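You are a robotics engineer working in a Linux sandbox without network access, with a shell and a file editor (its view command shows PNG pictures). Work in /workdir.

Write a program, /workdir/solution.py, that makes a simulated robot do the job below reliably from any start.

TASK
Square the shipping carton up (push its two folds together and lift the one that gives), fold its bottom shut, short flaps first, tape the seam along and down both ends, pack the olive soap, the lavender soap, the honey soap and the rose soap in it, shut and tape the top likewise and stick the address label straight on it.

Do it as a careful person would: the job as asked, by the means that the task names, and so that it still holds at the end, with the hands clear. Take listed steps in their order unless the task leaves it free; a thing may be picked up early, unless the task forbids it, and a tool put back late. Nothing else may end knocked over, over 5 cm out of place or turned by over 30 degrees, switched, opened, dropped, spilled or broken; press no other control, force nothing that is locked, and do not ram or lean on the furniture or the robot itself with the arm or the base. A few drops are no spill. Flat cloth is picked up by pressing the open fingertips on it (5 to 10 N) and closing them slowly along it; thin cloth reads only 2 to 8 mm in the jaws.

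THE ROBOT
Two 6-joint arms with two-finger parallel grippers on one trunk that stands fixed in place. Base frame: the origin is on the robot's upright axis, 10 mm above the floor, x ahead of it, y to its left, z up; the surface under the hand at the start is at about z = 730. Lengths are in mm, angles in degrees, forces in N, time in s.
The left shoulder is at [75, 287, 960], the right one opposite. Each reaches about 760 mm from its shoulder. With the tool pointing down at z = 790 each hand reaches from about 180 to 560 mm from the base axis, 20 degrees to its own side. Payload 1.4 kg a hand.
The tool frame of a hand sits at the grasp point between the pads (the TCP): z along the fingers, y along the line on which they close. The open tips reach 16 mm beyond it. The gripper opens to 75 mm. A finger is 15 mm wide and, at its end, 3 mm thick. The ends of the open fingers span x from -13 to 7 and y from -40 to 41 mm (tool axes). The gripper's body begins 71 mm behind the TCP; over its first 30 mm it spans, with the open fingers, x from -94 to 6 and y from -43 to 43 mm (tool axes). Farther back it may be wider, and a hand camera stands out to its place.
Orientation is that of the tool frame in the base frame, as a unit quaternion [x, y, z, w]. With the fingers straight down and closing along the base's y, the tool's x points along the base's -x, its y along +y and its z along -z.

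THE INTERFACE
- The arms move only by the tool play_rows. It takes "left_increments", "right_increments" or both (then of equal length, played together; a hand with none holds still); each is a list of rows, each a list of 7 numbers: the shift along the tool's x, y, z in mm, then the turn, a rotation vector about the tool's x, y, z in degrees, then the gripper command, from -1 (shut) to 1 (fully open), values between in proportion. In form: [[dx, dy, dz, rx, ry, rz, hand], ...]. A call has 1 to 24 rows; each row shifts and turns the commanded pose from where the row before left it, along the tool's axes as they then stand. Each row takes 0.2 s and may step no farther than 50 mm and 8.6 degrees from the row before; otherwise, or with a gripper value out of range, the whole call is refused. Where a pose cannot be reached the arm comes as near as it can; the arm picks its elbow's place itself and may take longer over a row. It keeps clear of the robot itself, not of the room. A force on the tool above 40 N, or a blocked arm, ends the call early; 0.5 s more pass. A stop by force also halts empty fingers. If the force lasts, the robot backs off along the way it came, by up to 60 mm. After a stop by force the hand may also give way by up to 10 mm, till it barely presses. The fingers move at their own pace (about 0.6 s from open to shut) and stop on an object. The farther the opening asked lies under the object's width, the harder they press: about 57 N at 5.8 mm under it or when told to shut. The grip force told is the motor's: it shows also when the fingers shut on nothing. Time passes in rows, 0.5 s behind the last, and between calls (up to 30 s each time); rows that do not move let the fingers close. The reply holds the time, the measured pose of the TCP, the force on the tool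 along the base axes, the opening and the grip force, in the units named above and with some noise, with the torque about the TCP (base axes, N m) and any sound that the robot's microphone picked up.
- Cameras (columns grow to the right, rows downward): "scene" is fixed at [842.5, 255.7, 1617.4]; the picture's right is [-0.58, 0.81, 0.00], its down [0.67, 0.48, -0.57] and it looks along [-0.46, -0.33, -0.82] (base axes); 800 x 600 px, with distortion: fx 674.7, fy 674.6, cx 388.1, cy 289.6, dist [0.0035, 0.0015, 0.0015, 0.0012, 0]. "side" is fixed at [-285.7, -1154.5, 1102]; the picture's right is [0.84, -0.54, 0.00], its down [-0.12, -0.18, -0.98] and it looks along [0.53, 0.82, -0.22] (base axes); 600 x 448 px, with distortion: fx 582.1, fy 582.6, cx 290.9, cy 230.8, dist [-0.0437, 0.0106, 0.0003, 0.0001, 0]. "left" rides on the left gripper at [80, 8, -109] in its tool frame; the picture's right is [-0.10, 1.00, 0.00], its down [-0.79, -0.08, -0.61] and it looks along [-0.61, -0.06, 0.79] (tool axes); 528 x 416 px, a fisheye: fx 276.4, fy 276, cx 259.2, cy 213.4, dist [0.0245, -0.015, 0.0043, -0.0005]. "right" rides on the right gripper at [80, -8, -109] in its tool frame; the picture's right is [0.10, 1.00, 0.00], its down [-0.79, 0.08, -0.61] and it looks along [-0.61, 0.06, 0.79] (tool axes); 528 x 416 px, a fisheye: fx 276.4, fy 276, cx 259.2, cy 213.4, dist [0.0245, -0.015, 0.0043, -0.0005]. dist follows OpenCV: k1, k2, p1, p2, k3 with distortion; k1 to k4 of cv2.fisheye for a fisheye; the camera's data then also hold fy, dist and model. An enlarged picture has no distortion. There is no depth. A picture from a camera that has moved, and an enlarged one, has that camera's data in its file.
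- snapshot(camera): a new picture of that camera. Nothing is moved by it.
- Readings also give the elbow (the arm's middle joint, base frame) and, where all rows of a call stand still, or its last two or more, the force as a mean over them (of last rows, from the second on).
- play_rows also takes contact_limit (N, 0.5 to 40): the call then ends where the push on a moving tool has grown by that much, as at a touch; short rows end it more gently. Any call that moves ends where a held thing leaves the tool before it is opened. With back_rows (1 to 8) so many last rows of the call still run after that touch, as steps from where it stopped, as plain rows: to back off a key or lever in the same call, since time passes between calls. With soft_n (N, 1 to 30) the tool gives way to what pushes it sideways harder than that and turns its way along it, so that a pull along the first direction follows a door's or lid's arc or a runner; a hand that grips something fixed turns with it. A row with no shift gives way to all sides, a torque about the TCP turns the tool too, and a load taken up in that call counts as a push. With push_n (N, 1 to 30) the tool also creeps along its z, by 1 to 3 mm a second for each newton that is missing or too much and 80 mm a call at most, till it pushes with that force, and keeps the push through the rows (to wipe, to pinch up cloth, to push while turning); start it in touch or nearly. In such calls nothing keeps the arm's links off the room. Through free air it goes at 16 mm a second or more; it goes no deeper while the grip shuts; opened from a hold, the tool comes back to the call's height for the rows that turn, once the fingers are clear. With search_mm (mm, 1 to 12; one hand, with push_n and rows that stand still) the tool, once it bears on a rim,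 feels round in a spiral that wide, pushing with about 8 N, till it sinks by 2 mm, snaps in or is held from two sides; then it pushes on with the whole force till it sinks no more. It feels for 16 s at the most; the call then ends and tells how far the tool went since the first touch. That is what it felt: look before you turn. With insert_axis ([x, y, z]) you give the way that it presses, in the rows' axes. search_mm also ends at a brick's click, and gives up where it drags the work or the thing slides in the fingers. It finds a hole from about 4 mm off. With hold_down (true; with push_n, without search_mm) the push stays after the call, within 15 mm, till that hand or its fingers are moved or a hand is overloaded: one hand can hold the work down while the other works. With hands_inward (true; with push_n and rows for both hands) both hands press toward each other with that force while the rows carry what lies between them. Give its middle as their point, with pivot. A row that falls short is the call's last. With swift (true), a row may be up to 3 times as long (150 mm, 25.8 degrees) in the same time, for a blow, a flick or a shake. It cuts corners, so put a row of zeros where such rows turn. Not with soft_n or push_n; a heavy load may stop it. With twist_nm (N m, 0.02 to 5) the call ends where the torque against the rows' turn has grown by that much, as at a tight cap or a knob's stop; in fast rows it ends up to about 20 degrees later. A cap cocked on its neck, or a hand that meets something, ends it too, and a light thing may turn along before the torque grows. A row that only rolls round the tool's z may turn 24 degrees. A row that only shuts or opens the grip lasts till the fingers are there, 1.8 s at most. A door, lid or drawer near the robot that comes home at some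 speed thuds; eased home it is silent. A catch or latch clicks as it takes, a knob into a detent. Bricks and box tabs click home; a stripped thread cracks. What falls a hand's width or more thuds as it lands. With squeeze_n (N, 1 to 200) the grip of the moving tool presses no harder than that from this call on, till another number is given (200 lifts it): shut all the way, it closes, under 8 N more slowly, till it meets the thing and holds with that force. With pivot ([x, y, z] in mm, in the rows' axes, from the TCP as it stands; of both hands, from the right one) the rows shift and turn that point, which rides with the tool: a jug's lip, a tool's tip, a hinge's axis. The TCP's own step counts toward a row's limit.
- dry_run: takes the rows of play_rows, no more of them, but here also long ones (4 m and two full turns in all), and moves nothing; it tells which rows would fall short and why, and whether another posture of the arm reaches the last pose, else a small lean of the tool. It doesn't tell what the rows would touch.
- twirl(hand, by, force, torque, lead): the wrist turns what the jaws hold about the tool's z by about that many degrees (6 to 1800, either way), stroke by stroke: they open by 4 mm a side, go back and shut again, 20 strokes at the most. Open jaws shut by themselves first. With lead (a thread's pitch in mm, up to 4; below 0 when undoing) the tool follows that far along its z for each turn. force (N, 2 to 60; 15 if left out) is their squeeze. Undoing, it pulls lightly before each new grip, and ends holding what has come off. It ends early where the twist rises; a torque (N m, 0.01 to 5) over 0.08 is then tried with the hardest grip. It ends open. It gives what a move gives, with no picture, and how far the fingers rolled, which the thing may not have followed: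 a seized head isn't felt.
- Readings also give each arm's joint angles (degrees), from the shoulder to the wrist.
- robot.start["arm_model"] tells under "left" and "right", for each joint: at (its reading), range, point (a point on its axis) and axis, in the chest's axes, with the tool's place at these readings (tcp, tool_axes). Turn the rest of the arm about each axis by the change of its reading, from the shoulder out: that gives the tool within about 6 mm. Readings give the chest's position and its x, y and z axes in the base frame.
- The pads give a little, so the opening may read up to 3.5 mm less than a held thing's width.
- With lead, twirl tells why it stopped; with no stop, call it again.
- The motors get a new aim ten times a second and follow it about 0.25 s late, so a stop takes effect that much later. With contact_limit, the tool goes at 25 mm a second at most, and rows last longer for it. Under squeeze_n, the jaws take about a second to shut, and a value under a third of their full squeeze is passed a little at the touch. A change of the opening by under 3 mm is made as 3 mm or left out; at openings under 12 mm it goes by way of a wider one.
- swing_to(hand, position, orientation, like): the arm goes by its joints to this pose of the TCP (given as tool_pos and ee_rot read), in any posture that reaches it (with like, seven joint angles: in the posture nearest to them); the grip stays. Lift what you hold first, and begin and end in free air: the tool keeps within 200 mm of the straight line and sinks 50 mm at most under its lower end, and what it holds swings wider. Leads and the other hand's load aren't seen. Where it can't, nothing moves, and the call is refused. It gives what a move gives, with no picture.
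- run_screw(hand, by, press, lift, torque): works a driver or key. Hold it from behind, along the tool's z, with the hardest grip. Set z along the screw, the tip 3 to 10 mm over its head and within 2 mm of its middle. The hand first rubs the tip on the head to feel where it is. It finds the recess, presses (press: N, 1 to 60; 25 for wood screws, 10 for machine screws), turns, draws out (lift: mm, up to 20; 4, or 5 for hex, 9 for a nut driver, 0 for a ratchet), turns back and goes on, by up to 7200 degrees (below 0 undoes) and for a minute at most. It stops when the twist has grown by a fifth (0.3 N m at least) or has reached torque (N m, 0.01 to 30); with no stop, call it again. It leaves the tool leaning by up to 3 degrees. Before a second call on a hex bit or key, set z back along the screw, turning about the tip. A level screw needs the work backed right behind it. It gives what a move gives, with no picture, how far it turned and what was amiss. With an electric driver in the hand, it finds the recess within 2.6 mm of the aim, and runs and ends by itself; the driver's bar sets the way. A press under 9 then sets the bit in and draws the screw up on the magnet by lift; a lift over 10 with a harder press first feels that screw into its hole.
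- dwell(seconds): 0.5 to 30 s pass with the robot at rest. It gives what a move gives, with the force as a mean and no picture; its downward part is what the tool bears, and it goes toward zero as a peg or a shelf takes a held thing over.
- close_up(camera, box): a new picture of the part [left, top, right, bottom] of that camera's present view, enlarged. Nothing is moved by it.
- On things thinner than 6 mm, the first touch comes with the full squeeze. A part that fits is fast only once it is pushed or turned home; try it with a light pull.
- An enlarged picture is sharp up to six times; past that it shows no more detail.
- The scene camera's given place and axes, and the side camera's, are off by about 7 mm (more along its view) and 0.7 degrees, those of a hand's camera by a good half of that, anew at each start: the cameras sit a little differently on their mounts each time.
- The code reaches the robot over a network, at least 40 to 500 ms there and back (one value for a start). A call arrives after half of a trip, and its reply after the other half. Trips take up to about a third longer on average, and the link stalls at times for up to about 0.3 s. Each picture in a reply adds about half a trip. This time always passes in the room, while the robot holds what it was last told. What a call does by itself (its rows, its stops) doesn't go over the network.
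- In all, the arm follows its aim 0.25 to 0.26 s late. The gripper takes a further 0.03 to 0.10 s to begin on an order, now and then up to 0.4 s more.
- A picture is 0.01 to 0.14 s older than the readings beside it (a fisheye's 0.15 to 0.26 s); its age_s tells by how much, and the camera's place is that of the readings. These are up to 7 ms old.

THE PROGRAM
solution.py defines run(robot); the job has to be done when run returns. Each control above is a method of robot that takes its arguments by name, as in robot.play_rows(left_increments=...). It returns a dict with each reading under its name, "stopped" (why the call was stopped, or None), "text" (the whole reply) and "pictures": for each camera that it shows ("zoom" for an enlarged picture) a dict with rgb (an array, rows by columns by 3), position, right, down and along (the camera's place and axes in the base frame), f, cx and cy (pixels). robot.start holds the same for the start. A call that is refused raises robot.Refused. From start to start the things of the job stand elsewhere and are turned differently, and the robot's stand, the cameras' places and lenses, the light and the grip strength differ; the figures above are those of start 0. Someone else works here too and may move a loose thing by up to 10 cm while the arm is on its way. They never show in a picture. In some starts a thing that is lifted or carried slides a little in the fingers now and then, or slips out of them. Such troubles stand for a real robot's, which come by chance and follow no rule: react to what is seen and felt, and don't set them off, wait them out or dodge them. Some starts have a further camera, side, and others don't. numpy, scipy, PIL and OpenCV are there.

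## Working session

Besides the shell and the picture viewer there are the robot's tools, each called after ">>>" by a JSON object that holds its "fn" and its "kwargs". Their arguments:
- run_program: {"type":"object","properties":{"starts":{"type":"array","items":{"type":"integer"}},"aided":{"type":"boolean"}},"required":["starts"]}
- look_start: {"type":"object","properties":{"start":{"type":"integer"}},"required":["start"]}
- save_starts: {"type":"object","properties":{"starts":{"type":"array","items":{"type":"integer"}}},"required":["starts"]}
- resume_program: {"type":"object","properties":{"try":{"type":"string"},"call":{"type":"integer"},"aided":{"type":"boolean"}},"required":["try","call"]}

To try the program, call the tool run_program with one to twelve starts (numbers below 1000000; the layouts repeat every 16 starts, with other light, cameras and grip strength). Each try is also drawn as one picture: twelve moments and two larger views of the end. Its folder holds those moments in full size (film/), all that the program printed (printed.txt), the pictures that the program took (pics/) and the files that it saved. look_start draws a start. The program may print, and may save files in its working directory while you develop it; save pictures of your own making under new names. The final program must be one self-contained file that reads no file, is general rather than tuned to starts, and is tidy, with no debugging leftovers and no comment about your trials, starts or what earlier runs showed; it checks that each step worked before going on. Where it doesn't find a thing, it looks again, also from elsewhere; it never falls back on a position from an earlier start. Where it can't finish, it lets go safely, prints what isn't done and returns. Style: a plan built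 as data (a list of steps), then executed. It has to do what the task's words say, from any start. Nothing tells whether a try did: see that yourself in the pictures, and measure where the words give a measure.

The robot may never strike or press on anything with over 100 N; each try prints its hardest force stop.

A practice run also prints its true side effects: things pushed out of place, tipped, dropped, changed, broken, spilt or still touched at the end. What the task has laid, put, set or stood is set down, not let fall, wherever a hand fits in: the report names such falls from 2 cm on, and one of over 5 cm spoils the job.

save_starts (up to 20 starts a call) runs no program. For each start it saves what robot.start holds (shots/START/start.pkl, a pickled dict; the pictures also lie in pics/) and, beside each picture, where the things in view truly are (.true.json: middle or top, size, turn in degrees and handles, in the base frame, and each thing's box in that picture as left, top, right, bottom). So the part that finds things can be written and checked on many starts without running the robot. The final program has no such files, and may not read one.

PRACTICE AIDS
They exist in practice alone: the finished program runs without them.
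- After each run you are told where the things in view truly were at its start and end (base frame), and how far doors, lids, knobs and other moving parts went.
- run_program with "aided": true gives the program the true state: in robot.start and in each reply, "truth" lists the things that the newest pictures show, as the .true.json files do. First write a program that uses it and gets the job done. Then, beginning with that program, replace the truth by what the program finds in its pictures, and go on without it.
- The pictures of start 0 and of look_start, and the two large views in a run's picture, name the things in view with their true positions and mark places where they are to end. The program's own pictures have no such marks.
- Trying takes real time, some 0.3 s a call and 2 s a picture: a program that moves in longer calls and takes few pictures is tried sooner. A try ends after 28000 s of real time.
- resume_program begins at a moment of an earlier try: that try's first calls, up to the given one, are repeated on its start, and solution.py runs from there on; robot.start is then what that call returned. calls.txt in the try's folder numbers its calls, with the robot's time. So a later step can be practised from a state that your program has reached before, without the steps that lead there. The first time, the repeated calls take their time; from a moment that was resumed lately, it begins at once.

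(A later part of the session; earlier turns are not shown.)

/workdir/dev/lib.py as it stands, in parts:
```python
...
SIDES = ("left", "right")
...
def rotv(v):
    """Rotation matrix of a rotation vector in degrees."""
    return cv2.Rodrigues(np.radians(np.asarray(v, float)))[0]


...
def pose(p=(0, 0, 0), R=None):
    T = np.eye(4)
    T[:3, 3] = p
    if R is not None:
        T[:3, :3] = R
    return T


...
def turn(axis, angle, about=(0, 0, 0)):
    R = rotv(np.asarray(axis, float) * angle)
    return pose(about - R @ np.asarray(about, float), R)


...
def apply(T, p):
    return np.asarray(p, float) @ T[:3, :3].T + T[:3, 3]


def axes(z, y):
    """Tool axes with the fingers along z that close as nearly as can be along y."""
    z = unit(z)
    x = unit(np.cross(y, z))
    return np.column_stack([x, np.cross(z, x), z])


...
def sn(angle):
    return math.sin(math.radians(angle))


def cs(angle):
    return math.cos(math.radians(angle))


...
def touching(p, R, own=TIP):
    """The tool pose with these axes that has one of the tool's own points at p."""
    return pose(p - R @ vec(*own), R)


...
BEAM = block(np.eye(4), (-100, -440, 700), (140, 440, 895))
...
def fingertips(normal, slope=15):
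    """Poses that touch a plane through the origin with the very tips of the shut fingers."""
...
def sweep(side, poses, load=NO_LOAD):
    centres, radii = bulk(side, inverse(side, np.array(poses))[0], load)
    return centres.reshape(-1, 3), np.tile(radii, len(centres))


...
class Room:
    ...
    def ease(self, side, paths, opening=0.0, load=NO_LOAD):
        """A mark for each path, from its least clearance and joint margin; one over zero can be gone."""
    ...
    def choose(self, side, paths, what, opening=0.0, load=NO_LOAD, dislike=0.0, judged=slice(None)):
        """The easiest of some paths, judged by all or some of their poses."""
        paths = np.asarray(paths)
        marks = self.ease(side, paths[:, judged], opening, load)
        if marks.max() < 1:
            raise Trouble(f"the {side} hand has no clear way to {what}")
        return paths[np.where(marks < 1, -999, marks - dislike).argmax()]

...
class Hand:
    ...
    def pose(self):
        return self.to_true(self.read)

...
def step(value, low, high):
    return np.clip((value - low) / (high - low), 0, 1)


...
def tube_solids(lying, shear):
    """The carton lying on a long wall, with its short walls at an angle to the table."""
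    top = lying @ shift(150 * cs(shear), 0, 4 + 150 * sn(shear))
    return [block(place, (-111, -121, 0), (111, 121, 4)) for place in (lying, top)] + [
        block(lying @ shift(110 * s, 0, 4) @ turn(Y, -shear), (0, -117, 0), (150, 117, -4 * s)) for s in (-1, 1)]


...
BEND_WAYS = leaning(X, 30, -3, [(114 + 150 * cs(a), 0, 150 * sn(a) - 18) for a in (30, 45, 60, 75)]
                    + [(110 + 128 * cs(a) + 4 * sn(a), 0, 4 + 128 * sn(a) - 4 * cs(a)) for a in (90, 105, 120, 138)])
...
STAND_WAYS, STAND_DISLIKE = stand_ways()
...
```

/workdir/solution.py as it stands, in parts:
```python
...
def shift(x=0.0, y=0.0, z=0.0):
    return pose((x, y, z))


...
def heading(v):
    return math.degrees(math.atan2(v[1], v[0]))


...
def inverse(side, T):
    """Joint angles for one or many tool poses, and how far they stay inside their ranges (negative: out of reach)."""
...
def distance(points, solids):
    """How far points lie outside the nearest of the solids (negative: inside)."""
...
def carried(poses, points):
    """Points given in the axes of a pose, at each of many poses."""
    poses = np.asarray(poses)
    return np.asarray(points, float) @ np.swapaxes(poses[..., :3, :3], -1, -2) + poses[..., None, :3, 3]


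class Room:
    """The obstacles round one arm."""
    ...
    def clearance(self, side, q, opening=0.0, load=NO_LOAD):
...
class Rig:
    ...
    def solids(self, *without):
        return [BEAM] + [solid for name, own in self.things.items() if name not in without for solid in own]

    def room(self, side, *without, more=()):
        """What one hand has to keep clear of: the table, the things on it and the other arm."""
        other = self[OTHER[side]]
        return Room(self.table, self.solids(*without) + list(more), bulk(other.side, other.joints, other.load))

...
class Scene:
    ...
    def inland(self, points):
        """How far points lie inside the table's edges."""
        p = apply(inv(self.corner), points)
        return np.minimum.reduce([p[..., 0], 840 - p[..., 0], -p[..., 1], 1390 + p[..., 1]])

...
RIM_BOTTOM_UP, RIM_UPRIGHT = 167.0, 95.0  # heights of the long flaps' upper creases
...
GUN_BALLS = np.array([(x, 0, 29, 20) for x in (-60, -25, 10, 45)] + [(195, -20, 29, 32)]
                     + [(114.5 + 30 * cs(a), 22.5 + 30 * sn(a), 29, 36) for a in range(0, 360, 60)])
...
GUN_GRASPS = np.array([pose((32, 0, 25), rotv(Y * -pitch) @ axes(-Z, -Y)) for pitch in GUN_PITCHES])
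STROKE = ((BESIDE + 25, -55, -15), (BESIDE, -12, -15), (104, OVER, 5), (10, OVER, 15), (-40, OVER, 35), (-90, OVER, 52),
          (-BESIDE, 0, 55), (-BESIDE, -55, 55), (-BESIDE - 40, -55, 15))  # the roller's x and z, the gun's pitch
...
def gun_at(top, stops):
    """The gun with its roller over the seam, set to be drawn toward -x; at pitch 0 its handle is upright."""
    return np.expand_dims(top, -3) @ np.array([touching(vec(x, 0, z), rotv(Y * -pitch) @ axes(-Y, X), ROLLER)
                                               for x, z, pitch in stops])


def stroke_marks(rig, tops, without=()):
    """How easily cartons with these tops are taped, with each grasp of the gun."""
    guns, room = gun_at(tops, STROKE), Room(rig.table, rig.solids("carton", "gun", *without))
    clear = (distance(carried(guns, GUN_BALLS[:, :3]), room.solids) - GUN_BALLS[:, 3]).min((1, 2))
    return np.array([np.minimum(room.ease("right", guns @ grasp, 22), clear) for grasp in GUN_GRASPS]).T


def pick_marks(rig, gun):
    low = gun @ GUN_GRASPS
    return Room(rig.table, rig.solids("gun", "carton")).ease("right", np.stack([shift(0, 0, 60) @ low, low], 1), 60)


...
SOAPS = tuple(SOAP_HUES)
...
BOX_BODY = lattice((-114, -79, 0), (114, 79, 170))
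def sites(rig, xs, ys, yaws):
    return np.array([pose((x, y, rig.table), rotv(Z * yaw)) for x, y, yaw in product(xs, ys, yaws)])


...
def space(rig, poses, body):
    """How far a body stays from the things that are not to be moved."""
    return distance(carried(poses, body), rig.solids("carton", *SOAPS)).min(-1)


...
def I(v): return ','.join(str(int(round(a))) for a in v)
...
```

```bash
cd /workdir && cat dev/base.py dev/stand.py dev/fake.py dev/fakes.sh dev/mk.sh dev/last.sh dev/u.py dev/scenes.py
```

```text
import pickle, time, os, sys, traceback
np.set_printoptions(precision=1, suppress=True, linewidth=200)
_LOG = open('log.txt', 'w') if not os.environ.get('OFFLINE') else sys.stdout
def log(*a):
    print(*a, file=_LOG); _LOG.flush()

class Spy:
    """dev wrapper: counts calls, keeps truth, saves debug pictures"""
    def __init__(s, robot):
        s.r=robot; s.start=robot.start; s.Refused=robot.Refused; s.n=0; s.T={}; s.k=0; s.cams={}; s.moved=-1; s.see(robot.start)
    def see(s,r):
        for t in r.get('truth',[]): s.T[t['name'].replace('shipping carton','').strip() or 'front wall']=dict(t,n=s.n)
    def __getattr__(s,name):
        def call(**kw):
            s.n+=1; r=getattr(s.r,name)(**kw); s.see(r)
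            if name=='play_rows': s.moved=s.n
            if name in('play_rows','dwell'):
                extra=[l for l in r['text'].split('\n') if not l.startswith(('left_','right_','chest','time_s','left joints','right joints','stops so far','hardest'))]
                if extra: log(f'  [{s.n}]',' / '.join(extra).replace('the force on the tool changed by as much as was asked','touch').split('; the commanded pose')[0][:150])
            return r
        return call
    def zoom(s, cam, p, size, tag=''):
        if cam not in s.cams: s.cams[cam] = s.start['pictures'][cam] if cam in s.start['pictures'] else s.snapshot(camera=cam)['pictures'][cam]
        c = s.cams[cam]; d = np.asarray(p) - c['position']; z = d @ c['along']
        u, v = c['cx'] + c['f'] * (d @ c['right'])/z, c['cy'] + c['f'] * (d @ c['down'])/z; r = c['f'] * size / z / 2
        H,W=c['rgb'].shape[:2]; r=min(r,W/2-2); u=np.clip(u,r,W-r); v=np.clip(v,.75*r,H-.75*r)
        s.save(s.close_up(camera=cam,box=[int(a) for a in (u - r, v - .75 * r, u + r, v + .75 * r)])['pictures']['zoom']['rgb'],cam+'_'+tag)
    def save(s,rgb,tag):
        cv2.imwrite(f'{s.k:03d}_{tag}.png',rgb[...,::-1]); s.k+=1
    def carton(s, tag=''):
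        f=s.T.get('front wall',{}); g=lambda n:f"{s.T[n]['now']:.0f}" if n in s.T and s.T[n]['n']>=s.n-1 else '?'
        log('  T',tag, *([I(f['centre']), f['yaw'], f['tilt']] if f.get('n',-9)>=s.n-1 else []),'W',g('left wall'),g('back wall'),*[e[0]+' '+','.join(g(f'{k} {e} flap') for k in ('left','right','front','back')) for e in ('bottom','top')])
def I(v): return ','.join(str(int(round(a))) for a in v)
def show(rig,tag,hs=SIDES):
    log(f'[{rig.robot.n}]',tag,*[f"|{h[0]} {I(rig[h].pose[:3,3])} e{I(rig[h].read[:3,3]-rig[h].aim[:3,3])} {apart(rig[h].read,rig[h].aim)[1]:.0f}d F{I(rig[h].force)} M{I(rig[h].moment*100)} w{rig[h].width}" for h in ([hs] if isinstance(hs,str) else hs)])
def keep(rig,name,**more):
    rig.rest()
    pickle.dump(dict(hands={h:vars(rig[h]) for h in SIDES},zero=ZERO_ERRORS,table=rig.table,things=rig.things,T=rig.robot.T,cams=rig.robot.cams,n=rig.robot.n,**more),open(name+'.pkl','wb'))
def load(robot,path):
    d=pickle.load(open('/workdir/runs/'+path+'.pkl','rb')); spy=Spy(robot); spy.T={**d['T'],**spy.T}; spy.n=d['n']; spy.cams=d['cams']; rig=Rig(spy)
    for h in SIDES: vars(rig[h]).update(d['hands'][h])
    ZERO_ERRORS.update(d.get('zero') or {h:d['hands'][h]['offsets'] for h in SIDES})
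    if 'zero' not in d: JOINT_GIVE[:]=(0,.1,.1,.4,.4,.4); JOINT_PLAY[:]=0
    rig.table=d.get('table',733); rig.things=d.get('things',{})
    return rig,spy,d
tip=touching
def true_things(rig):
    for n,t in rig.robot.T.items():
        if 'soap' in n or 'feeder' in n:
            s=vec(*t['size'])/2; rig.things[n]=[block(pose(t['centre'],rotv(Z*t['yaw'])),-s,s)]
def box_frame(spy,zt=733):
    f=spy.T['front wall']; new=lambda n:spy.T[n]['n']>=spy.n-1
    a,b=('front wall','back wall') if new('back wall') and new('front wall') else ('left wall','right wall')
    if not (new(a) and new(b)): log('  STALE')
    c=(vec(*spy.T[a]['centre'])+spy.T[b]['centre'])/2
    return pose((c[0],c[1],zt),rotv(Z*f['yaw']))

OFFLINE=bool(os.environ.get('OFFLINE')); PICS=True
def state_of(job): return dict({k:v for k,v in vars(job).items() if k not in('rig','scene')},scene={k:v for k,v in vars(job.scene).items() if k!='rig'})
def record(job,kind,views,**more):
    if OFFLINE: return
    spy=job.rig.robot; V=[]
    for v in views: d={k:a for k,a in vars(v).items() if k not in('tints','clear','sparse_rays')}; d['rgb']=cv2.imencode('.png',v.rgb)[1]; V.append(d)
    pickle.dump(dict(kind=kind,views=V,T={n:t for n,t in spy.T.items() if t['n']>spy.moved},allT=spy.T,state=state_of(job),zero=ZERO_ERRORS,table=job.rig.table,things=job.rig.things,hands={h:vars(job.rig[h]) for h in SIDES},**more),open(f'rec_{spy.n:04d}_{kind}.pkl','wb'))
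JOB=[None]
def rel(A,B): T=inv(A)@B; return I([*T[:2,3],wrap(heading(T[:3,0]),180)])
def log_fit(scene,name,views,near,place,shown,amiss):
    if near is not None: record(JOB[0],name,views,near=near,place=place); log(f'  [{scene.rig.robot.n}] {name} {views[-1].side[0]} d {rel(near,place)} q {shown*100:.0f}/{amiss*100:.0f}')
    elif shown<.45 or amiss>.1: log('  weak',name,round(shown,2),round(amiss,2))
def log_carton(job,views,state,shown,amiss,worked):
    record(job,'carton',views,got=state,worked=worked); old=job.lying if job.box is None else job.box; spy=job.rig.robot; T={n:t for n,t in spy.T.items() if t['n']>spy.moved}; tr=''
    if job.box is None: tr=[T[n]['now'] for n in('left wall','right wall') if n in T][:1]
    else:
        tr=['?']*4
        for n,t in T.items():
            if ('bottom' if job.rim>130 else 'top')+' flap' in n: tr[int(round(heading(apply(inv(state[0]),t['pivot']))/90))%4]=f"{t['now']:.0f}"
        tr=','.join(tr)
    log(f'  [{spy.n}] carton {views[-1].side[0]} {I(state[0][:2,3])},{heading(state[0][:3,0]):.0f} d {rel(old,state[0])} a {I(np.ravel(state[1]))} true {tr} q {shown*100:.0f}/{amiss*100:.0f}')
def log_held(job,view,values,shown,amiss):
    record(job,'held',[view]); log(f'  [{job.rig.robot.n}] held',I(values),f'q {shown*100:.0f}/{amiss*100:.0f}')
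def log_roller(job,top,stops):
    h=job.rig['right']; p=apply(h.pose@h.held,ROLLER)
    if len(stops)>1: log('   roller',I(apply(inv(top),p)-(stops[-1][0],0,stops[-1][1])),'at',I(stops[-1]))
    if len(stops)==2: DEV(job,'roll',(),p,380)
def DEV(job,tag,hs=(),p=None,size=480,cam='scene'):
    rig=job.rig
    if OFFLINE: return
    if hs: show(rig,tag,hs)
    if PICS: rig.robot.zoom(cam,(apply(job.lying,(60,0,60)) if job.box is None else apply(job.box,(0,0,job.rim))) if p is None else p,size,tag.split()[0])
def keep_job(job,name): keep(job.rig,name,state=state_of(job))
def load_job(robot,path):
    rig,spy,d=load(robot,path); z=dict(ZERO_ERRORS); job=Job(spy); ZERO_ERRORS.update(z); job.rig=job.scene.rig=rig; st=dict(d['state']); vars(job.scene).update(st.pop('scene')); vars(job).update(st); return job
def dev_run(robot,first=0,last=99,path=None,tries=1):
    job=JOB[0]=load_job(robot,f'{path}/s{first}') if path else Job(Spy(robot))
    for k,(what,do,*args) in list(enumerate(PLAN))[first:last]:
        if k>first: keep_job(job,f's{k}')
        log(f'#{k} [{job.rig.robot.n}] {job.rig.reply["time_s"]:.0f}s',what)
        for job.attempt in range(tries):
            try: do(job,*args); break
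            except Trouble as e: log('TROUBLE',e)
            except Exception: log(traceback.format_exc()[-900:]); return
        else: DEV(job,'fail'); return
    keep_job(job,f's{k+1}'); log(f'#{k+1} [{job.rig.robot.n}] end')
"""offline dry run of the whole PLAN on cached scenes: perfect tracking, no pictures. usage: fake.py layout [first last]"""
import os,sys,pickle,time; os.environ['OFFLINE']='1'; os.environ['OMP_NUM_THREADS']=os.environ['OPENBLAS_NUM_THREADS']='1'; os.chdir('/tmp'); sys.path.insert(0,'/workdir')
import solution as S, numpy as np
class Fake:
    class Refused(Exception): pass
    def __init__(s,d):
        s.T={h:d['hands'][h]['aim'].copy() for h in S.SIDES}; s.w={h:d['hands'][h]['width'] for h in S.SIDES}; s.t=0; s.start=s.r()
    def r(s):
        o=dict(stopped=None,text='time_s',pictures={},time_s=s.t)
        for h in S.SIDES:
            o.update({h+'_joint angles':S.joints_told(h,S.inverse(h,s.T[h])[0]),h+'_tool_pos':s.T[h][:3,3].copy(),h+'_wrist_force':[0,0,0],h+'_moment':[0,0,0],h+'_gripper_width':s.w[h]})
        return o
    def play_rows(s,**k):
        for h in S.SIDES:
            for r in k.get(h+'_increments',[]):
                assert np.linalg.norm(r[:3])<=50 and np.linalg.norm(r[3:6])<=8.6
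                s.T[h]=s.T[h]@S.pose(r[:3],S.rotv(r[3:6])); s.w[h]=round((r[6]+1)*37.5,1); n=len(k[h+'_increments'])
        s.t+=.2*n+.8; return s.r()
    def dwell(s,seconds): s.t+=seconds+.3; return s.r()
real=S.check
S.check=lambda f,m:real(f or not m.startswith(('no ','there is no','the right hand cannot')),m)
S.Job.look=lambda *a,**k:None; S.Scene.find=lambda *a:True; S.Scene.layers=lambda *a:None; S.fit_tube=lambda v,l,a,b:(a,b,1,0); S.fit_box=lambda v,l,b,r,a,w:(b,a,1,0)
S.log_carton=S.see_held_gun=S.log_roller=lambda *a:None; S.taped_share=lambda *a:1; S.Rig.feel_table=lambda *a:0
exec(open('/workdir/dev/fake_more.py').read())
out=[]; S.log=lambda *a:out.append(' '.join(map(str,a)).strip()) if str(a[0]).strip().startswith(tuple(os.environ.get('SHOW','site').split(','))) else None
d=pickle.load(open(f'/workdir/dev/scenes/{sys.argv[1]}.pkl','rb')); f=Fake(d); job=S.Job(S.Spy(f)); rig=job.rig; rig.table=d['table']; S.ZERO_ERRORS.update(d['zero'])
for h in S.SIDES: rig[h].mount=d['hands'][h]['mount']
for n,P in d['places'].items(): job.scene.note(n,P,S.WALLS if n=='walls' else None)
job.scene.corner=d['places']['walls']; job.note_tube(job.scene['carton'],2); t0=time.time()
for k,(what,do,*args) in list(enumerate(S.PLAN))[1:int(sys.argv[2]) if sys.argv[2:] else 99]:
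    try: do(job,*args)
    except S.Trouble as e:
        import traceback; out.append(f'FAIL #{k} {what}: {e} @'+'>'.join(x.name for x in traceback.extract_tb(e.__traceback__)[1:])); pickle.dump((S.state_of(job),{h:vars(rig[h]) for h in S.SIDES},rig.things),open(f'/tmp/fail{sys.argv[1]}.pkl','wb')); break
print(f'L{sys.argv[1]} robot {f.t:.0f}s cpu {time.time()-t0:.0f}s','|'.join(out).replace(' the carton','').replace('site ','').replace('dislike ',''))
#!/bin/bash
cd /workdir; L=${1:-$(ls dev/scenes | sed 's/.pkl//' | sort -n)}; echo $L | tr ' ' '\n' | xargs -P2 -I{} sh -c "python3 dev/fake.py {} $2 2>&1 | tail -5"
#!/bin/bash
cd /workdir; cat $(LC_ALL=C ls src/*.py) dev/base.py dev/stand.py "$@" > solution.py; python3 -m py_compile solution.py; cat $(LC_ALL=C ls src/*.py) > dev/lib.py
#!/bin/bash
# usage: last.sh [cols width] : prints log of last run and makes montage dev/m.png of saved pictures
cd /workdir; D=$(ls -d runs/* | sort -t/ -k2 -n | tail -1); echo $D; cut -c1-260 $D/log.txt
if [ -n "$1" ]; then python3 dev/mont.py dev/m.png $1 $2 $(ls $D/[0-9]*${3}*.png); fi
import sys,os; sys.path.insert(0,'/workdir/dev')
from lib import *
import pickle,glob
np.set_printoptions(precision=1,suppress=True,linewidth=200)
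def views(path):
    out=[]
    for d in pickle.load(open(path,'rb')):
        v=View.__new__(View); vars(v).update(d); out.append(v)
    return out
def plan_view(v,F,xr,yr,z,res=0.5,grid=20):
    xs=np.arange(xr[0],xr[1],res); ys=np.arange(yr[1],yr[0],-res)
    G=np.stack([*np.meshgrid(xs,ys),np.full((len(ys),len(xs)),float(z))],-1)
    im=v.sample(apply(F,G))[...,::-1].copy(); o=im.copy()
    if grid:
        for x in range(int(np.ceil(xr[0]/grid))*grid,xr[1],grid):
            u=int(round((x-xr[0])/res)); cv2.line(o,(u,0),(u,9999),(0,255,0) if x else (0,255,255)); cv2.putText(im,str(x),(u+1,10),0,.33,(255,255,255))
        for y in range(int(np.ceil(yr[0]/grid))*grid,yr[1],grid):
            u=int(round((yr[1]-y)/res)); cv2.line(o,(0,u),(9999,u),(0,255,0) if y else (0,255,255)); cv2.putText(im,str(y),(1,u-1),0,.33,(255,255,255))
    return cv2.addWeighted(im,.75,o,.25,0)
def why(side,P,solids,opening=0,other=None,load=NO_LOAD):
    q,m=inverse(side,np.array(P)); print('q',q,'margin',m)
    print('solids',[Room(0,[s]).clearance(side,q,opening,load).round() for s in solids], 'other',Room(0,[],other).clearance(side,q,opening,load).round())
def rec(path):
    d=pickle.load(open(path,'rb')); V=[]
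    for e in d['views']:
        v=View.__new__(View); vars(v).update(e); v.rgb=cv2.imdecode(e['rgb'],1); V.append(v)
    d['views']=V; return d
def wire(im,v,P,col=(0,255,0),k=1,closed=True):
    P=np.asarray(P,float); Q=np.concatenate([np.linspace(a,b,8) for a,b in zip(P,np.roll(P,-1,0) if closed else P[1:])])
    cv2.polylines(im,[(((v.project(Q)+.5)*k-.5)*16).astype(np.int32)],False,col,1,cv2.LINE_AA,4)
def big(v,k=2): return cv2.resize(v.rgb[...,::-1],None,fx=k,fy=k,interpolation=cv2.INTER_CUBIC)
def mont(ims,cols,w=None,path='/workdir/dev/m.png'):
    if w: ims=[cv2.resize(i,(w,int(i.shape[0]*w/i.shape[1])),interpolation=cv2.INTER_AREA) for i in ims]
    H=max(i.shape[0] for i in ims); W=max(i.shape[1] for i in ims); o=np.zeros((H*-(-len(ims)//cols),W*cols,3),np.uint8)
    for k,i in enumerate(ims): o[k//cols*H:k//cols*H+i.shape[0],k%cols*W:k%cols*W+i.shape[1]]=i if i.ndim==3 else i[...,None]
    cv2.imwrite(path,o)
def tpose(t): return pose(t['centre'],rotv(Z*t['yaw']))
def top(t): s=vec(*t['size'])/2; return apply(tpose(t),[s*(a,b,1) for a,b in ((-1,-1),(1,-1),(1,1),(-1,1))])
import types,time,warnings; warnings.simplefilter('ignore')
def prep(d):
    V=d['views']
    for k,v in enumerate(V):
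        if not hasattr(v,'arms'):
            v.arms={h:(d['hands'][h]['joints'],d['hands'][h]['width'],NO_LOAD) for h in SIDES}
            if d['kind']=='survey': v.arms={w.side:(inverse(w.side,w.read)[0],75,NO_LOAD) for w in V[k//2*2:k//2*2+2]}
        note_robot(v,d['hands'][v.side]['mount']@d['hands'][v.side]['mount_error'])
    return V
def truths(d,T=None):
    T=T or d['allT']; o={}
    for n,t in T.items():
        k={'front wall':'carton','red tape gun':'gun','address label':'label','carton leaflet':'leaflet'}.get(n,n.split()[0] if n.endswith('soap') and 'goal' not in n else None)
        if k: o[k]=pose((*(t['handles'][0] if k=='gun' else t['centre'])[:2],d['table']),rotv(Z*(t['yaw']+90*(k in('label','leaflet')))))
    return o
def I(v): return ','.join(str(int(round(a))) for a in v)
def draw(im,v,solids,col=(0,255,0),k=1):
    for s in solids:
        c=corners(s)
        for f in ((0,1,3,2),(4,5,7,6),(0,1,5,4),(2,3,7,6)): wire(im,v,c[list(f)],col,k)
import sys; sys.path.insert(0,'/workdir/dev')
from u import *
from multiprocessing import Pool
cv2.setNumThreads(1); os.makedirs('/workdir/dev/scenes',exist_ok=True)
def one(f):
    k=int(f.split('/')[3].split('start')[1])%16; p=f'/workdir/dev/scenes/{k}.pkl'
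    if os.path.exists(p): return
    d=rec(f); V=prep(d); rig=types.SimpleNamespace(table=d['table'],things={}); S=Scene(rig); S.find_table(V); TT=truths(d)
    for n in KINDS: S.note(n,S.find(n,V)[0])
    P=dict(S.places); P.update({m:min((P[n] for n in SOAP_HUES),key=lambda T:apart(TT[m],T)[0]) for m in SOAP_HUES})
    pickle.dump(dict(places=P,table=d['table'],hands=d['hands'],zero=d.get('zero') or {h:d['hands'][h]['offsets'] for h in SIDES}),open(p,'wb'))
with Pool(2) as p: p.map(one,sorted(glob.glob('/workdir/runs/*/rec*survey.pkl'))[::-1],1)
ims=[]
for k in range(16):
    p=f'/workdir/dev/scenes/{k}.pkl'
    if not os.path.exists(p): continue
    P=pickle.load(open(p,'rb'))['places']; im=np.full((250,390,3),255,np.uint8); px=lambda c:(((900,550)-c[:,:2])/3.4)[:,::-1].astype(np.int32)
    for x in range(100,900,100): cv2.polylines(im,[px(np.array([[x,-900],[x,900]]))],0,(225,225,225) if x!=400 else (170,170,170))
    for y in range(-700,600,100): cv2.polylines(im,[px(np.array([[0,y],[900,y]]))],0,(225,225,225) if y else (170,170,170))
    for n,T in {**P,'b':HERE,'w':pose((435,-150,0),rotv(Z*-55))}.items():
        sol={'walls':[block(HERE,(0,0,0),(840,-1390,1))],'b':[BEAM],'w':carton_solids(HERE,1,[0]*4)[:1]}.get(n) or KINDS[n].solids
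        for s in moved(sol,T): cv2.polylines(im,[cv2.convexHull(px(corners(s)))],True,{'carton':(0,120,220),'gun':(0,0,255),'w':(255,0,0),'label':(160,0,160)}.get(n,(0,160,0) if n in SOAP_HUES else (0,0,0)))
    cv2.putText(im,str(k),(3,16),0,.6,(0,0,0)); im[:,-1]=im[-1]=0; ims.append(im)
mont(ims,4)
```

```bash
cd /workdir && cat > dev/f.py <<'E'
"""job(layout) = offline job on a cached scene"""
import os,sys,pickle,time; os.environ['OFFLINE']='1'; sys.path.insert(0,'/workdir'); sys.path.insert(0,'/workdir/dev')
_src=open('/workdir/dev/fake.py').read()
def mkjob(n,last=1):
    g={}; a=sys.argv; sys.argv=['',str(n),str(last)]; exec(_src.rsplit('print(f',1)[0],g); sys.argv=a; return g['job']
from solution import *
import solution as S
E
cat > dev/t.py <<'E'
from f import *
job=mkjob(4); rig=job.rig
print('pick',pick_marks(rig,job.scene['gun']))
boxes=sites(rig,[425,450],[-150],[-53])
print([stroke_marks(rig, boxes @ shift(0, 0, rim + 4), SOAPS) for rim in (RIM_BOTTOM_UP, RIM_UPRIGHT)], space(rig,boxes,BOX_BODY), job.scene.inland(carried(boxes, BOX_BODY)).min(1))
for rim in (RIM_BOTTOM_UP, RIM_UPRIGHT):
    g=gun_at(boxes[0]@shift(0,0,rim+4),STROKE); q,m=inverse('right',g@GUN_GRASPS[0]); print(m); room=Room(rig.table, rig.solids("carton", "gun", *SOAPS)); print(room.clearance('right',q,22)); print((distance(carried(g, GUN_BALLS[:, :3]), room.solids) - GUN_BALLS[:, 3]).min(1))
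print(I(job.scene['gun'][:3,3]),heading(job.scene['gun'][:3,0])); q,m=inverse('right',job.scene['gun']@GUN_GRASPS); print(q,m)
E
cd dev && python3 t.py
```

```text
pick [-3.8 -8.1 -0.8  0.7]
[array([[ 22.9,  22.9,  22.7,   3.9],
       [ 23. ,  22.9,  21.3, -11.3]]), array([[19.6, 22. , 12.2, 20.7],
       [22.8, 22.1, 22.4, 20.8]])] [101.6  76.6] [112.7 137.6]
[31.4 33.  50.3 59.4 51.9 36.2 29.6 29.6 46.6]
[107.1 110.3 114.9 110.2 109.9 114.7 114.8  67.8 111.6]
[ 93.2 122.7 172.8 243.4 220.7 193.6 163.6 137.  159.8]
[31.4 33.  50.3 43.3 37.2 36.2 29.6 29.6 33.6]
[104.4 109.2 115.  110.5 111.3  81.7  52.7  16.7  64.6]
[ 68.5  98.  148.2 218.8 188.9 160.5 131.6  99.4 148.3]
325,-511,743 10.0
[[-48.1  28.5 131.8   8.9  16.9 123.5]
 [-44.1  28.4 125.9  19.8   8.1 126.3]
 [-52.   30.8 136.3  -2.3  26.2 121.5]
 [-55.5  35.3 139.5 -13.9  35.8 120.7]] [-2.5 -5.4 -0.6  0.2]
```

```bash
cd /workdir && cat > dev/t.py <<'E'
from f import *
import glob,json
for n in (0,1,2,3,4,5,6,8,9,12,13,14):
    job=mkjob(n); rig=job.rig; g=job.scene['gun']; q,m=inverse('right',g@GUN_GRASPS[0]); c=job.scene.corner
    l=job.scene['label']; k=job.scene['carton']
    print(n,'table',round(heading(c[:3,0])),'gun',I(g[:2,3]),round(heading(g[:3,0])),'q',I(q),'pick',I(pick_marks(rig,g)),'| label',I(l[:2,3]),round(heading(l[:3,0])),'| carton',I(k[:2,3]),round(heading(k[:3,0])))
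E
cd dev && python3 t.py; ls ../shots
```

```text
0 table -12 gun 270,-572 10 q -63,36,125,13,19,108 pick 21,17,22,15 | label 552,30 -28 | carton 333,-183 -43
1 table -5 gun 426,-630 2 q -48,52,88,27,15,131 pick -23,-25,-23,-25 | label 628,-65 -30 | carton 372,-258 -76
2 table 7 gun 518,-542 19 q -34,57,77,33,16,129 pick -17,-19,-17,-19 | label 601,117 7 | carton 488,-121 -83
3 table -7 gun 396,-664 -9 q -53,49,90,26,14,138 pick -26,-27,-26,-29 | label 558,-12 -20 | carton 515,-267 -105
4 table -2 gun 325,-511 10 q -48,28,132,9,17,123 pick -4,-8,-1,1 | label 504,131 -2 | carton 355,-93 -91
5 table -10 gun 394,-689 -2 q -55,57,79,32,16,128 pick -19,-21,-19,-21 | label 609,-194 2 | carton 401,-281 -92
6 table -7 gun 478,-588 -2 q -39,52,87,24,12,144 pick -37,-38,-38,-40 | label 634,0 3 | carton 476,-185 -52
8 table -7 gun 332,-637 4 q -59,45,103,23,18,118 pick 2,-2,4,4 | label 569,-15 -7 | carton 400,-224 -97
9 table 15 gun 545,-354 27 q -11,48,94,22,12,144 pick -38,-39,-39,-41 | label 535,308 14 | carton 457,52 -75
12 table -2 gun 550,-573 6 q -33,64,64,37,13,142 pick -33,-34,-34,-37 | label 711,23 -3 | carton 551,-122 -115
13 table 2 gun 391,-581 16 q -48,46,103,22,18,118 pick -3,-6,-1,0 | label 560,-50 18 | carton 394,-249 -10
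14 table -31 gun 170,-496 -18 q -75,12,160,-3,17,124 pick -12,-20,-5,-25 | label 604,63 -32 | carton 258,-145 -115
0
1
10
11
12
13
14
15
2
3
4
5
6
7
8
9
```

```bash
cd /workdir && cat > dev/t.py <<'E'
from f import *
job=mkjob(4); rig=job.rig
for C in ((410,-70,-87),(355,-93,-91),(365,-100,-64),(450,-150,-88)):
    L=pose((*C[:2],rig.table),rotv(Z*C[2])); P=L@STAND_WAYS; room=Room(rig.table,rig.solids('carton',*SOAPS))
    for side in SIDES:
        m=room.ease(side,P,45); k=m.argmax(); q,mg=inverse(side,P[k]); print(C,side,k,round(m[k]),'margin',I(mg),'clear',I(room.clearance(side,q,45)))
    pins = L @ shift(0, -109, 4) @ fingertips(Z, 20)
    bend = room.choose("right", L @ BEND_WAYS, "the wall")
    swept = [solid for shear in (48, 90, 135) for solid in tube_solids(L, shear)[1:]]
    for nm,r in (('free',room),('swept',Room(rig.table,room.solids+swept)),('arm',Room(rig.table,room.solids,sweep('right',bend))),('both',Room(rig.table,room.solids+swept,sweep('right',bend)))):
        print('  pin',nm,I([r.ease('left',pins[:,None]).max(), r.ease('left',np.stack([pose(L[:3, :3] @ (0, -25, 35)) @ pins, shift(0, 0, 10) @ pins, pins], 1)).max()]),end='')
    print()
E
cd dev && python3 t.py
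```

```text
(410, -70, -87) left 28 -17 margin -7,-3,0,1,2,2,0,-5,-8,-10,-11,-12,-11,-8 clear 23,46,103,108,114,114,115,115,114,112,107,100,88,90
(410, -70, -87) right 25 -8 margin -5,5,15,16,17,18,16,14,12,11,11,12,12,6 clear 27,53,101,106,114,114,114,114,115,114,111,104,93,92
  pin free 23,23  pin swept 6,4  pin arm 23,23  pin both 6,4
(355, -93, -91) left 19 -11 margin 31,37,41,42,43,45,52,64,61,44,27,12,-1,-7 clear -5,7,64,72,84,95,114,114,113,111,105,96,79,76
(355, -93, -91) right 9 -1 margin 22,17,22,22,24,25,34,47,58,46,35,25,15,0 clear -5,13,70,77,88,98,111,112,114,115,114,109,101,98
  pin free 23,23  pin swept 0,0  pin arm 22,22  pin both 0,0
(365, -100, -64) left 18 3 margin 24,27,29,30,31,32,37,35,27,21,16,12,9,7 clear 3,19,76,83,94,99,102,103,103,102,100,96,92,96
(365, -100, -64) right 25 -13 margin -2,-3,9,11,14,17,27,38,38,38,34,21,9,-9 clear 20,44,92,100,110,111,111,113,115,115,112,105,93,87
  pin free 23,23  pin swept 1,0  pin arm 23,23  pin both 1,0
(450, -150, -88) left 28 -42 margin -5,-2,0,1,2,2,-1,-6,-10,-13,-14,-15,-24,-28 clear 51,61,108,108,108,108,109,108,105,99,87,64,59,67
(450, -150, -88) right 25 -20 margin -7,3,15,17,20,22,25,24,23,23,23,22,5,-14 clear 55,55,110,114,114,114,114,115,115,113,108,99,83,72
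  pin free 23,23  pin swept 18,16  pin arm 23,23  pin both 18,16
```

```bash
cd /workdir && ls runs/017_start7 | head -20; grep -n "def run" -A45 runs/017_start7/solution.py 2>/dev/null | cut -c1-220 | tail -42; cat > dev/t.py <<'E'
from f import *
job=mkjob(4); rig=job.rig
L=pose((410,-70,rig.table),rotv(Z*-87)); P=L@STAND_WAYS
for side,k in (('left',28),('left',19),('right',25),('right',9)):
    print(side,k,[I(q) for q in inverse(side,P[k])[0][[0,1,5,9,12,13]]])
E
cd dev && python3 t.py
```

```text
000_side_.png
001_side_.png
002_side_.png
003_side_.png
004_side_.png
005_side_.png
006_side_.png
calls.txt
film
film.png
held.pkl
log.txt
pics
printed.txt
solution.py
up.pkl
592:def run(robot):
593-    rig,spy,d=load(robot,'013_start7/open'); L,R=rig['left'],rig['right']
594-    C=pose((410,-70,733),rotv(Z*-87)); u=C[:3,0]; w=C[:3,1]; mid=apply(C,(0,0,140))
595-    def see(t,h='left'): rig.rest(); show(rig,t,h); spy.zoom('side',mid,600); spy.carton()
596-    rig.move({'left':[shift(-30,0,40)@L.goal,shift(-50,0,150)@L.goal],'right':shift(0,-250,30)@R.goal})
597-    G=lambda t:axes(w*sn(t)-Z*cs(t),w)
598-    edge=lambda a,dy=0:apply(C,(0,121+dy-242*cs(a)+156*sn(a),242*sn(a)+156*cs(a)))
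599-    L.opening=45
600-    log(inverse('left',tip(edge(0),G(65),(-8,0,40))),inverse('left',tip(edge(90,-200),G(0),(-8,0,-10))))
601-    rig.swing({'left':tip(edge(0),G(65),(-8,0,40))}); see('pre')
602-    rig.move({'left':tip(edge(0),G(65),(-8,-12,-12))},speed=60); see('in')
603-    rig.move({'left':tip(edge(10),G(65),(-8,-20,-12))},speed=60); see('hook')
604-    for o in (30,15,0):
605-        L.opening=o; rig.move({'left':tip(edge(20-o/4.5),G(65),(-8,-max(0,o/2-2),-12))},speed=60)
606-    see('shut')
607-    for A in ([30,40,50,60],[70,80,90]):
608-        rig.move({'left':[tip(edge(a,-200*(a-20)/70),G(90-a),(-8,0,-12)) for a in A]},speed=100); see('a')
609-    keep(rig,'held')
610-    rig.grip({'left':30}); rig.move({'left':shift(0,0,45)@L.goal}); see('free')
611-    keep(rig,'up')
left 28 ['-72,5,159,-46,39,-122', '-64,16,150,-51,32,-117', '-53,7,139,-33,22,-112', '-38,15,95,29,-5,-125', '-29,45,53,65,-25,-126', '-26,44,43,77,-26,-123']
left 19 ['-82,11,144,-32,47,52', '-73,19,137,-38,40,57', '-63,12,128,-25,31,63', '-46,22,79,38,0,49', '-35,62,14,84,-23,48', '-32,57,14,91,-24,51']
right 25 ['51,-20,181,-48,-14,109', '45,4,170,-62,-9,107', '35,-7,154,-36,0,103', '25,7,104,31,18,110', '19,41,60,70,29,109', '16,42,46,85,29,105']
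right 9 ['79,-12,161,-18,-52,-48', '67,1,158,-35,-42,-59', '54,-5,145,-21,-31,-67', '37,12,89,46,-3,-61', '28,61,14,99,14,-64', '27,55,14,105,14,-66']
```

```bash
cd /workdir && cat > dev/t.py <<'E'
from f import *
job=mkjob(4); rig=job.rig
def tipped(angle,back): return shift(0, -back * step(angle, 20, 90), 0) @ turn(X, -angle, (0, 121, 0))
stops = [(0, 65, 0, 32), (0, 65, 12, -12), (20, 65, 0, -12)]+[(a, 90 - a, 0, -12) for a in (50,70,90)] + [(90, 0, 0, 30)]
ways = list(product(range(-45,46,9), (1, -1), (0, -25, 25)))
room=Room(rig.table,[BEAM])
for back in (200,270):
  W=np.array([[touching(apply(tipped(a,back), (place, -121, 156)), axes(Y * sn(tilt) - Z * cs(tilt), way * Y) @ rotv(Y * pitch),(-8, -way * across, deep)) for a, tilt, across, deep in stops] for pitch, way, place in ways])
  for yaw in (-100,-88,-72):
    print('back',back,'yaw',yaw)
    for x in (340,380,420,460,500):
        o=[]
        for y in (60,-20,-100,-180,-260):
            P=pose((x,y,rig.table),rotv(Z*yaw))@W; m=np.array([room.ease(s,P,45) for s in SIDES]); s,k=np.unravel_index(m.argmax(),m.shape); o.append(f'{m.max():4.0f}{"LR"[s]}{ways[k][0]:+3d}{"+-"[ways[k][1]<0]}')
        print(' ',x,*o)
E
cd dev && python3 t.py
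```

```text
back 200 yaw -100
  340   -2R-27-   -0L-36+   -0L-45+   -1R-27-   -0R +9-
  380   11R-45-   10R-45-   12R-27-   11R-18-    1R -9-
  420   21R-45-   22R-45-   16R-36-    3R-27-    1R+45+
  460   -1R-45-   14R-45-   10R-45-   -5R-36-    2R+45+
  500  -14R+36+    2R+45+    9R+45+   -2R+45+  -17R+45+
back 200 yaw -88
  340   -0L-18+   -2R-45-   -2R -9-   -1R-18-   -0R+45+
  380   10R-45-   10L-45+   10L-45+   -3R-18-    1R+45+
  420    5L-36+   14L-45+   -3R-36-    2R+45+   -9R+27+
  460    5L+45-    2R+45+    3R+45+  -10R+45+  -26R +9+
  500  -14L+45-  -16L+45-  -26R+45+  -31R+45+  -44R+45+
back 200 yaw -72
  340    6R+45+   -3R-27-   -1R+45+    3R+45+   -0R +9+
  380   14L-36+   14L-45+   13L-45+    4L-45+   -0R+36-
  420   22L-36+   22L-45+   22L-45+   -3L-45+    2R+45-
  460   22L-45+   22L-45+    6L-45+  -25L-45+   -8R+45-
  500   10L-45+    1L-45+  -20L-45+  -47L-45+  -23R+45-
back 270 yaw -100
  340   -2L -9+   -0L-36+   -0R +0-   -0L-36+   -1R -9-
  380   11R-45-   12R-18-   13R -9-   15R -9-    8R +0-
  420   22R-45-   22R-36-   22R-27-   18R-18-    7R -9-
  460   23R-45-   23R-45-   22R-27-   10R-18-   11R+45+
  500   17R-45-   22R-45-   21R-45-   10R+45+   15R+45+
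back 270 yaw -88
  340   -2L-45+   -2R-45-   -2L-18+   -1R-18-   -1R+27-
  380   10R-45-   10L-45+   11L-45+   10L-45+   10R+45+
  420   22R-45-   22L-45+   22L-45+    9R+45+    6R+45+
  460   20L-36+   22L-45+   14L-45+   13R+45+    2R+27+
  500   14L-45+   21R+45+   21R+45+    9R+45+  -15R+36+
back 270 yaw -72
  340    5R+45+   -0L -9+   -0R +9-    7R+27+    2R+18+
  380   14L-18+   14L-36+   13L-45+    8L-45+    6R +9+
  420   23L-36+   23L-45+   22L-45+   21L-45+    8R+45-
  460   23L-36+   23L-45+   23L-45+    2L-45+   10R+45-
  500   23L-45+   23L-45+   15L-45+  -20L-45+   12R+45-
```

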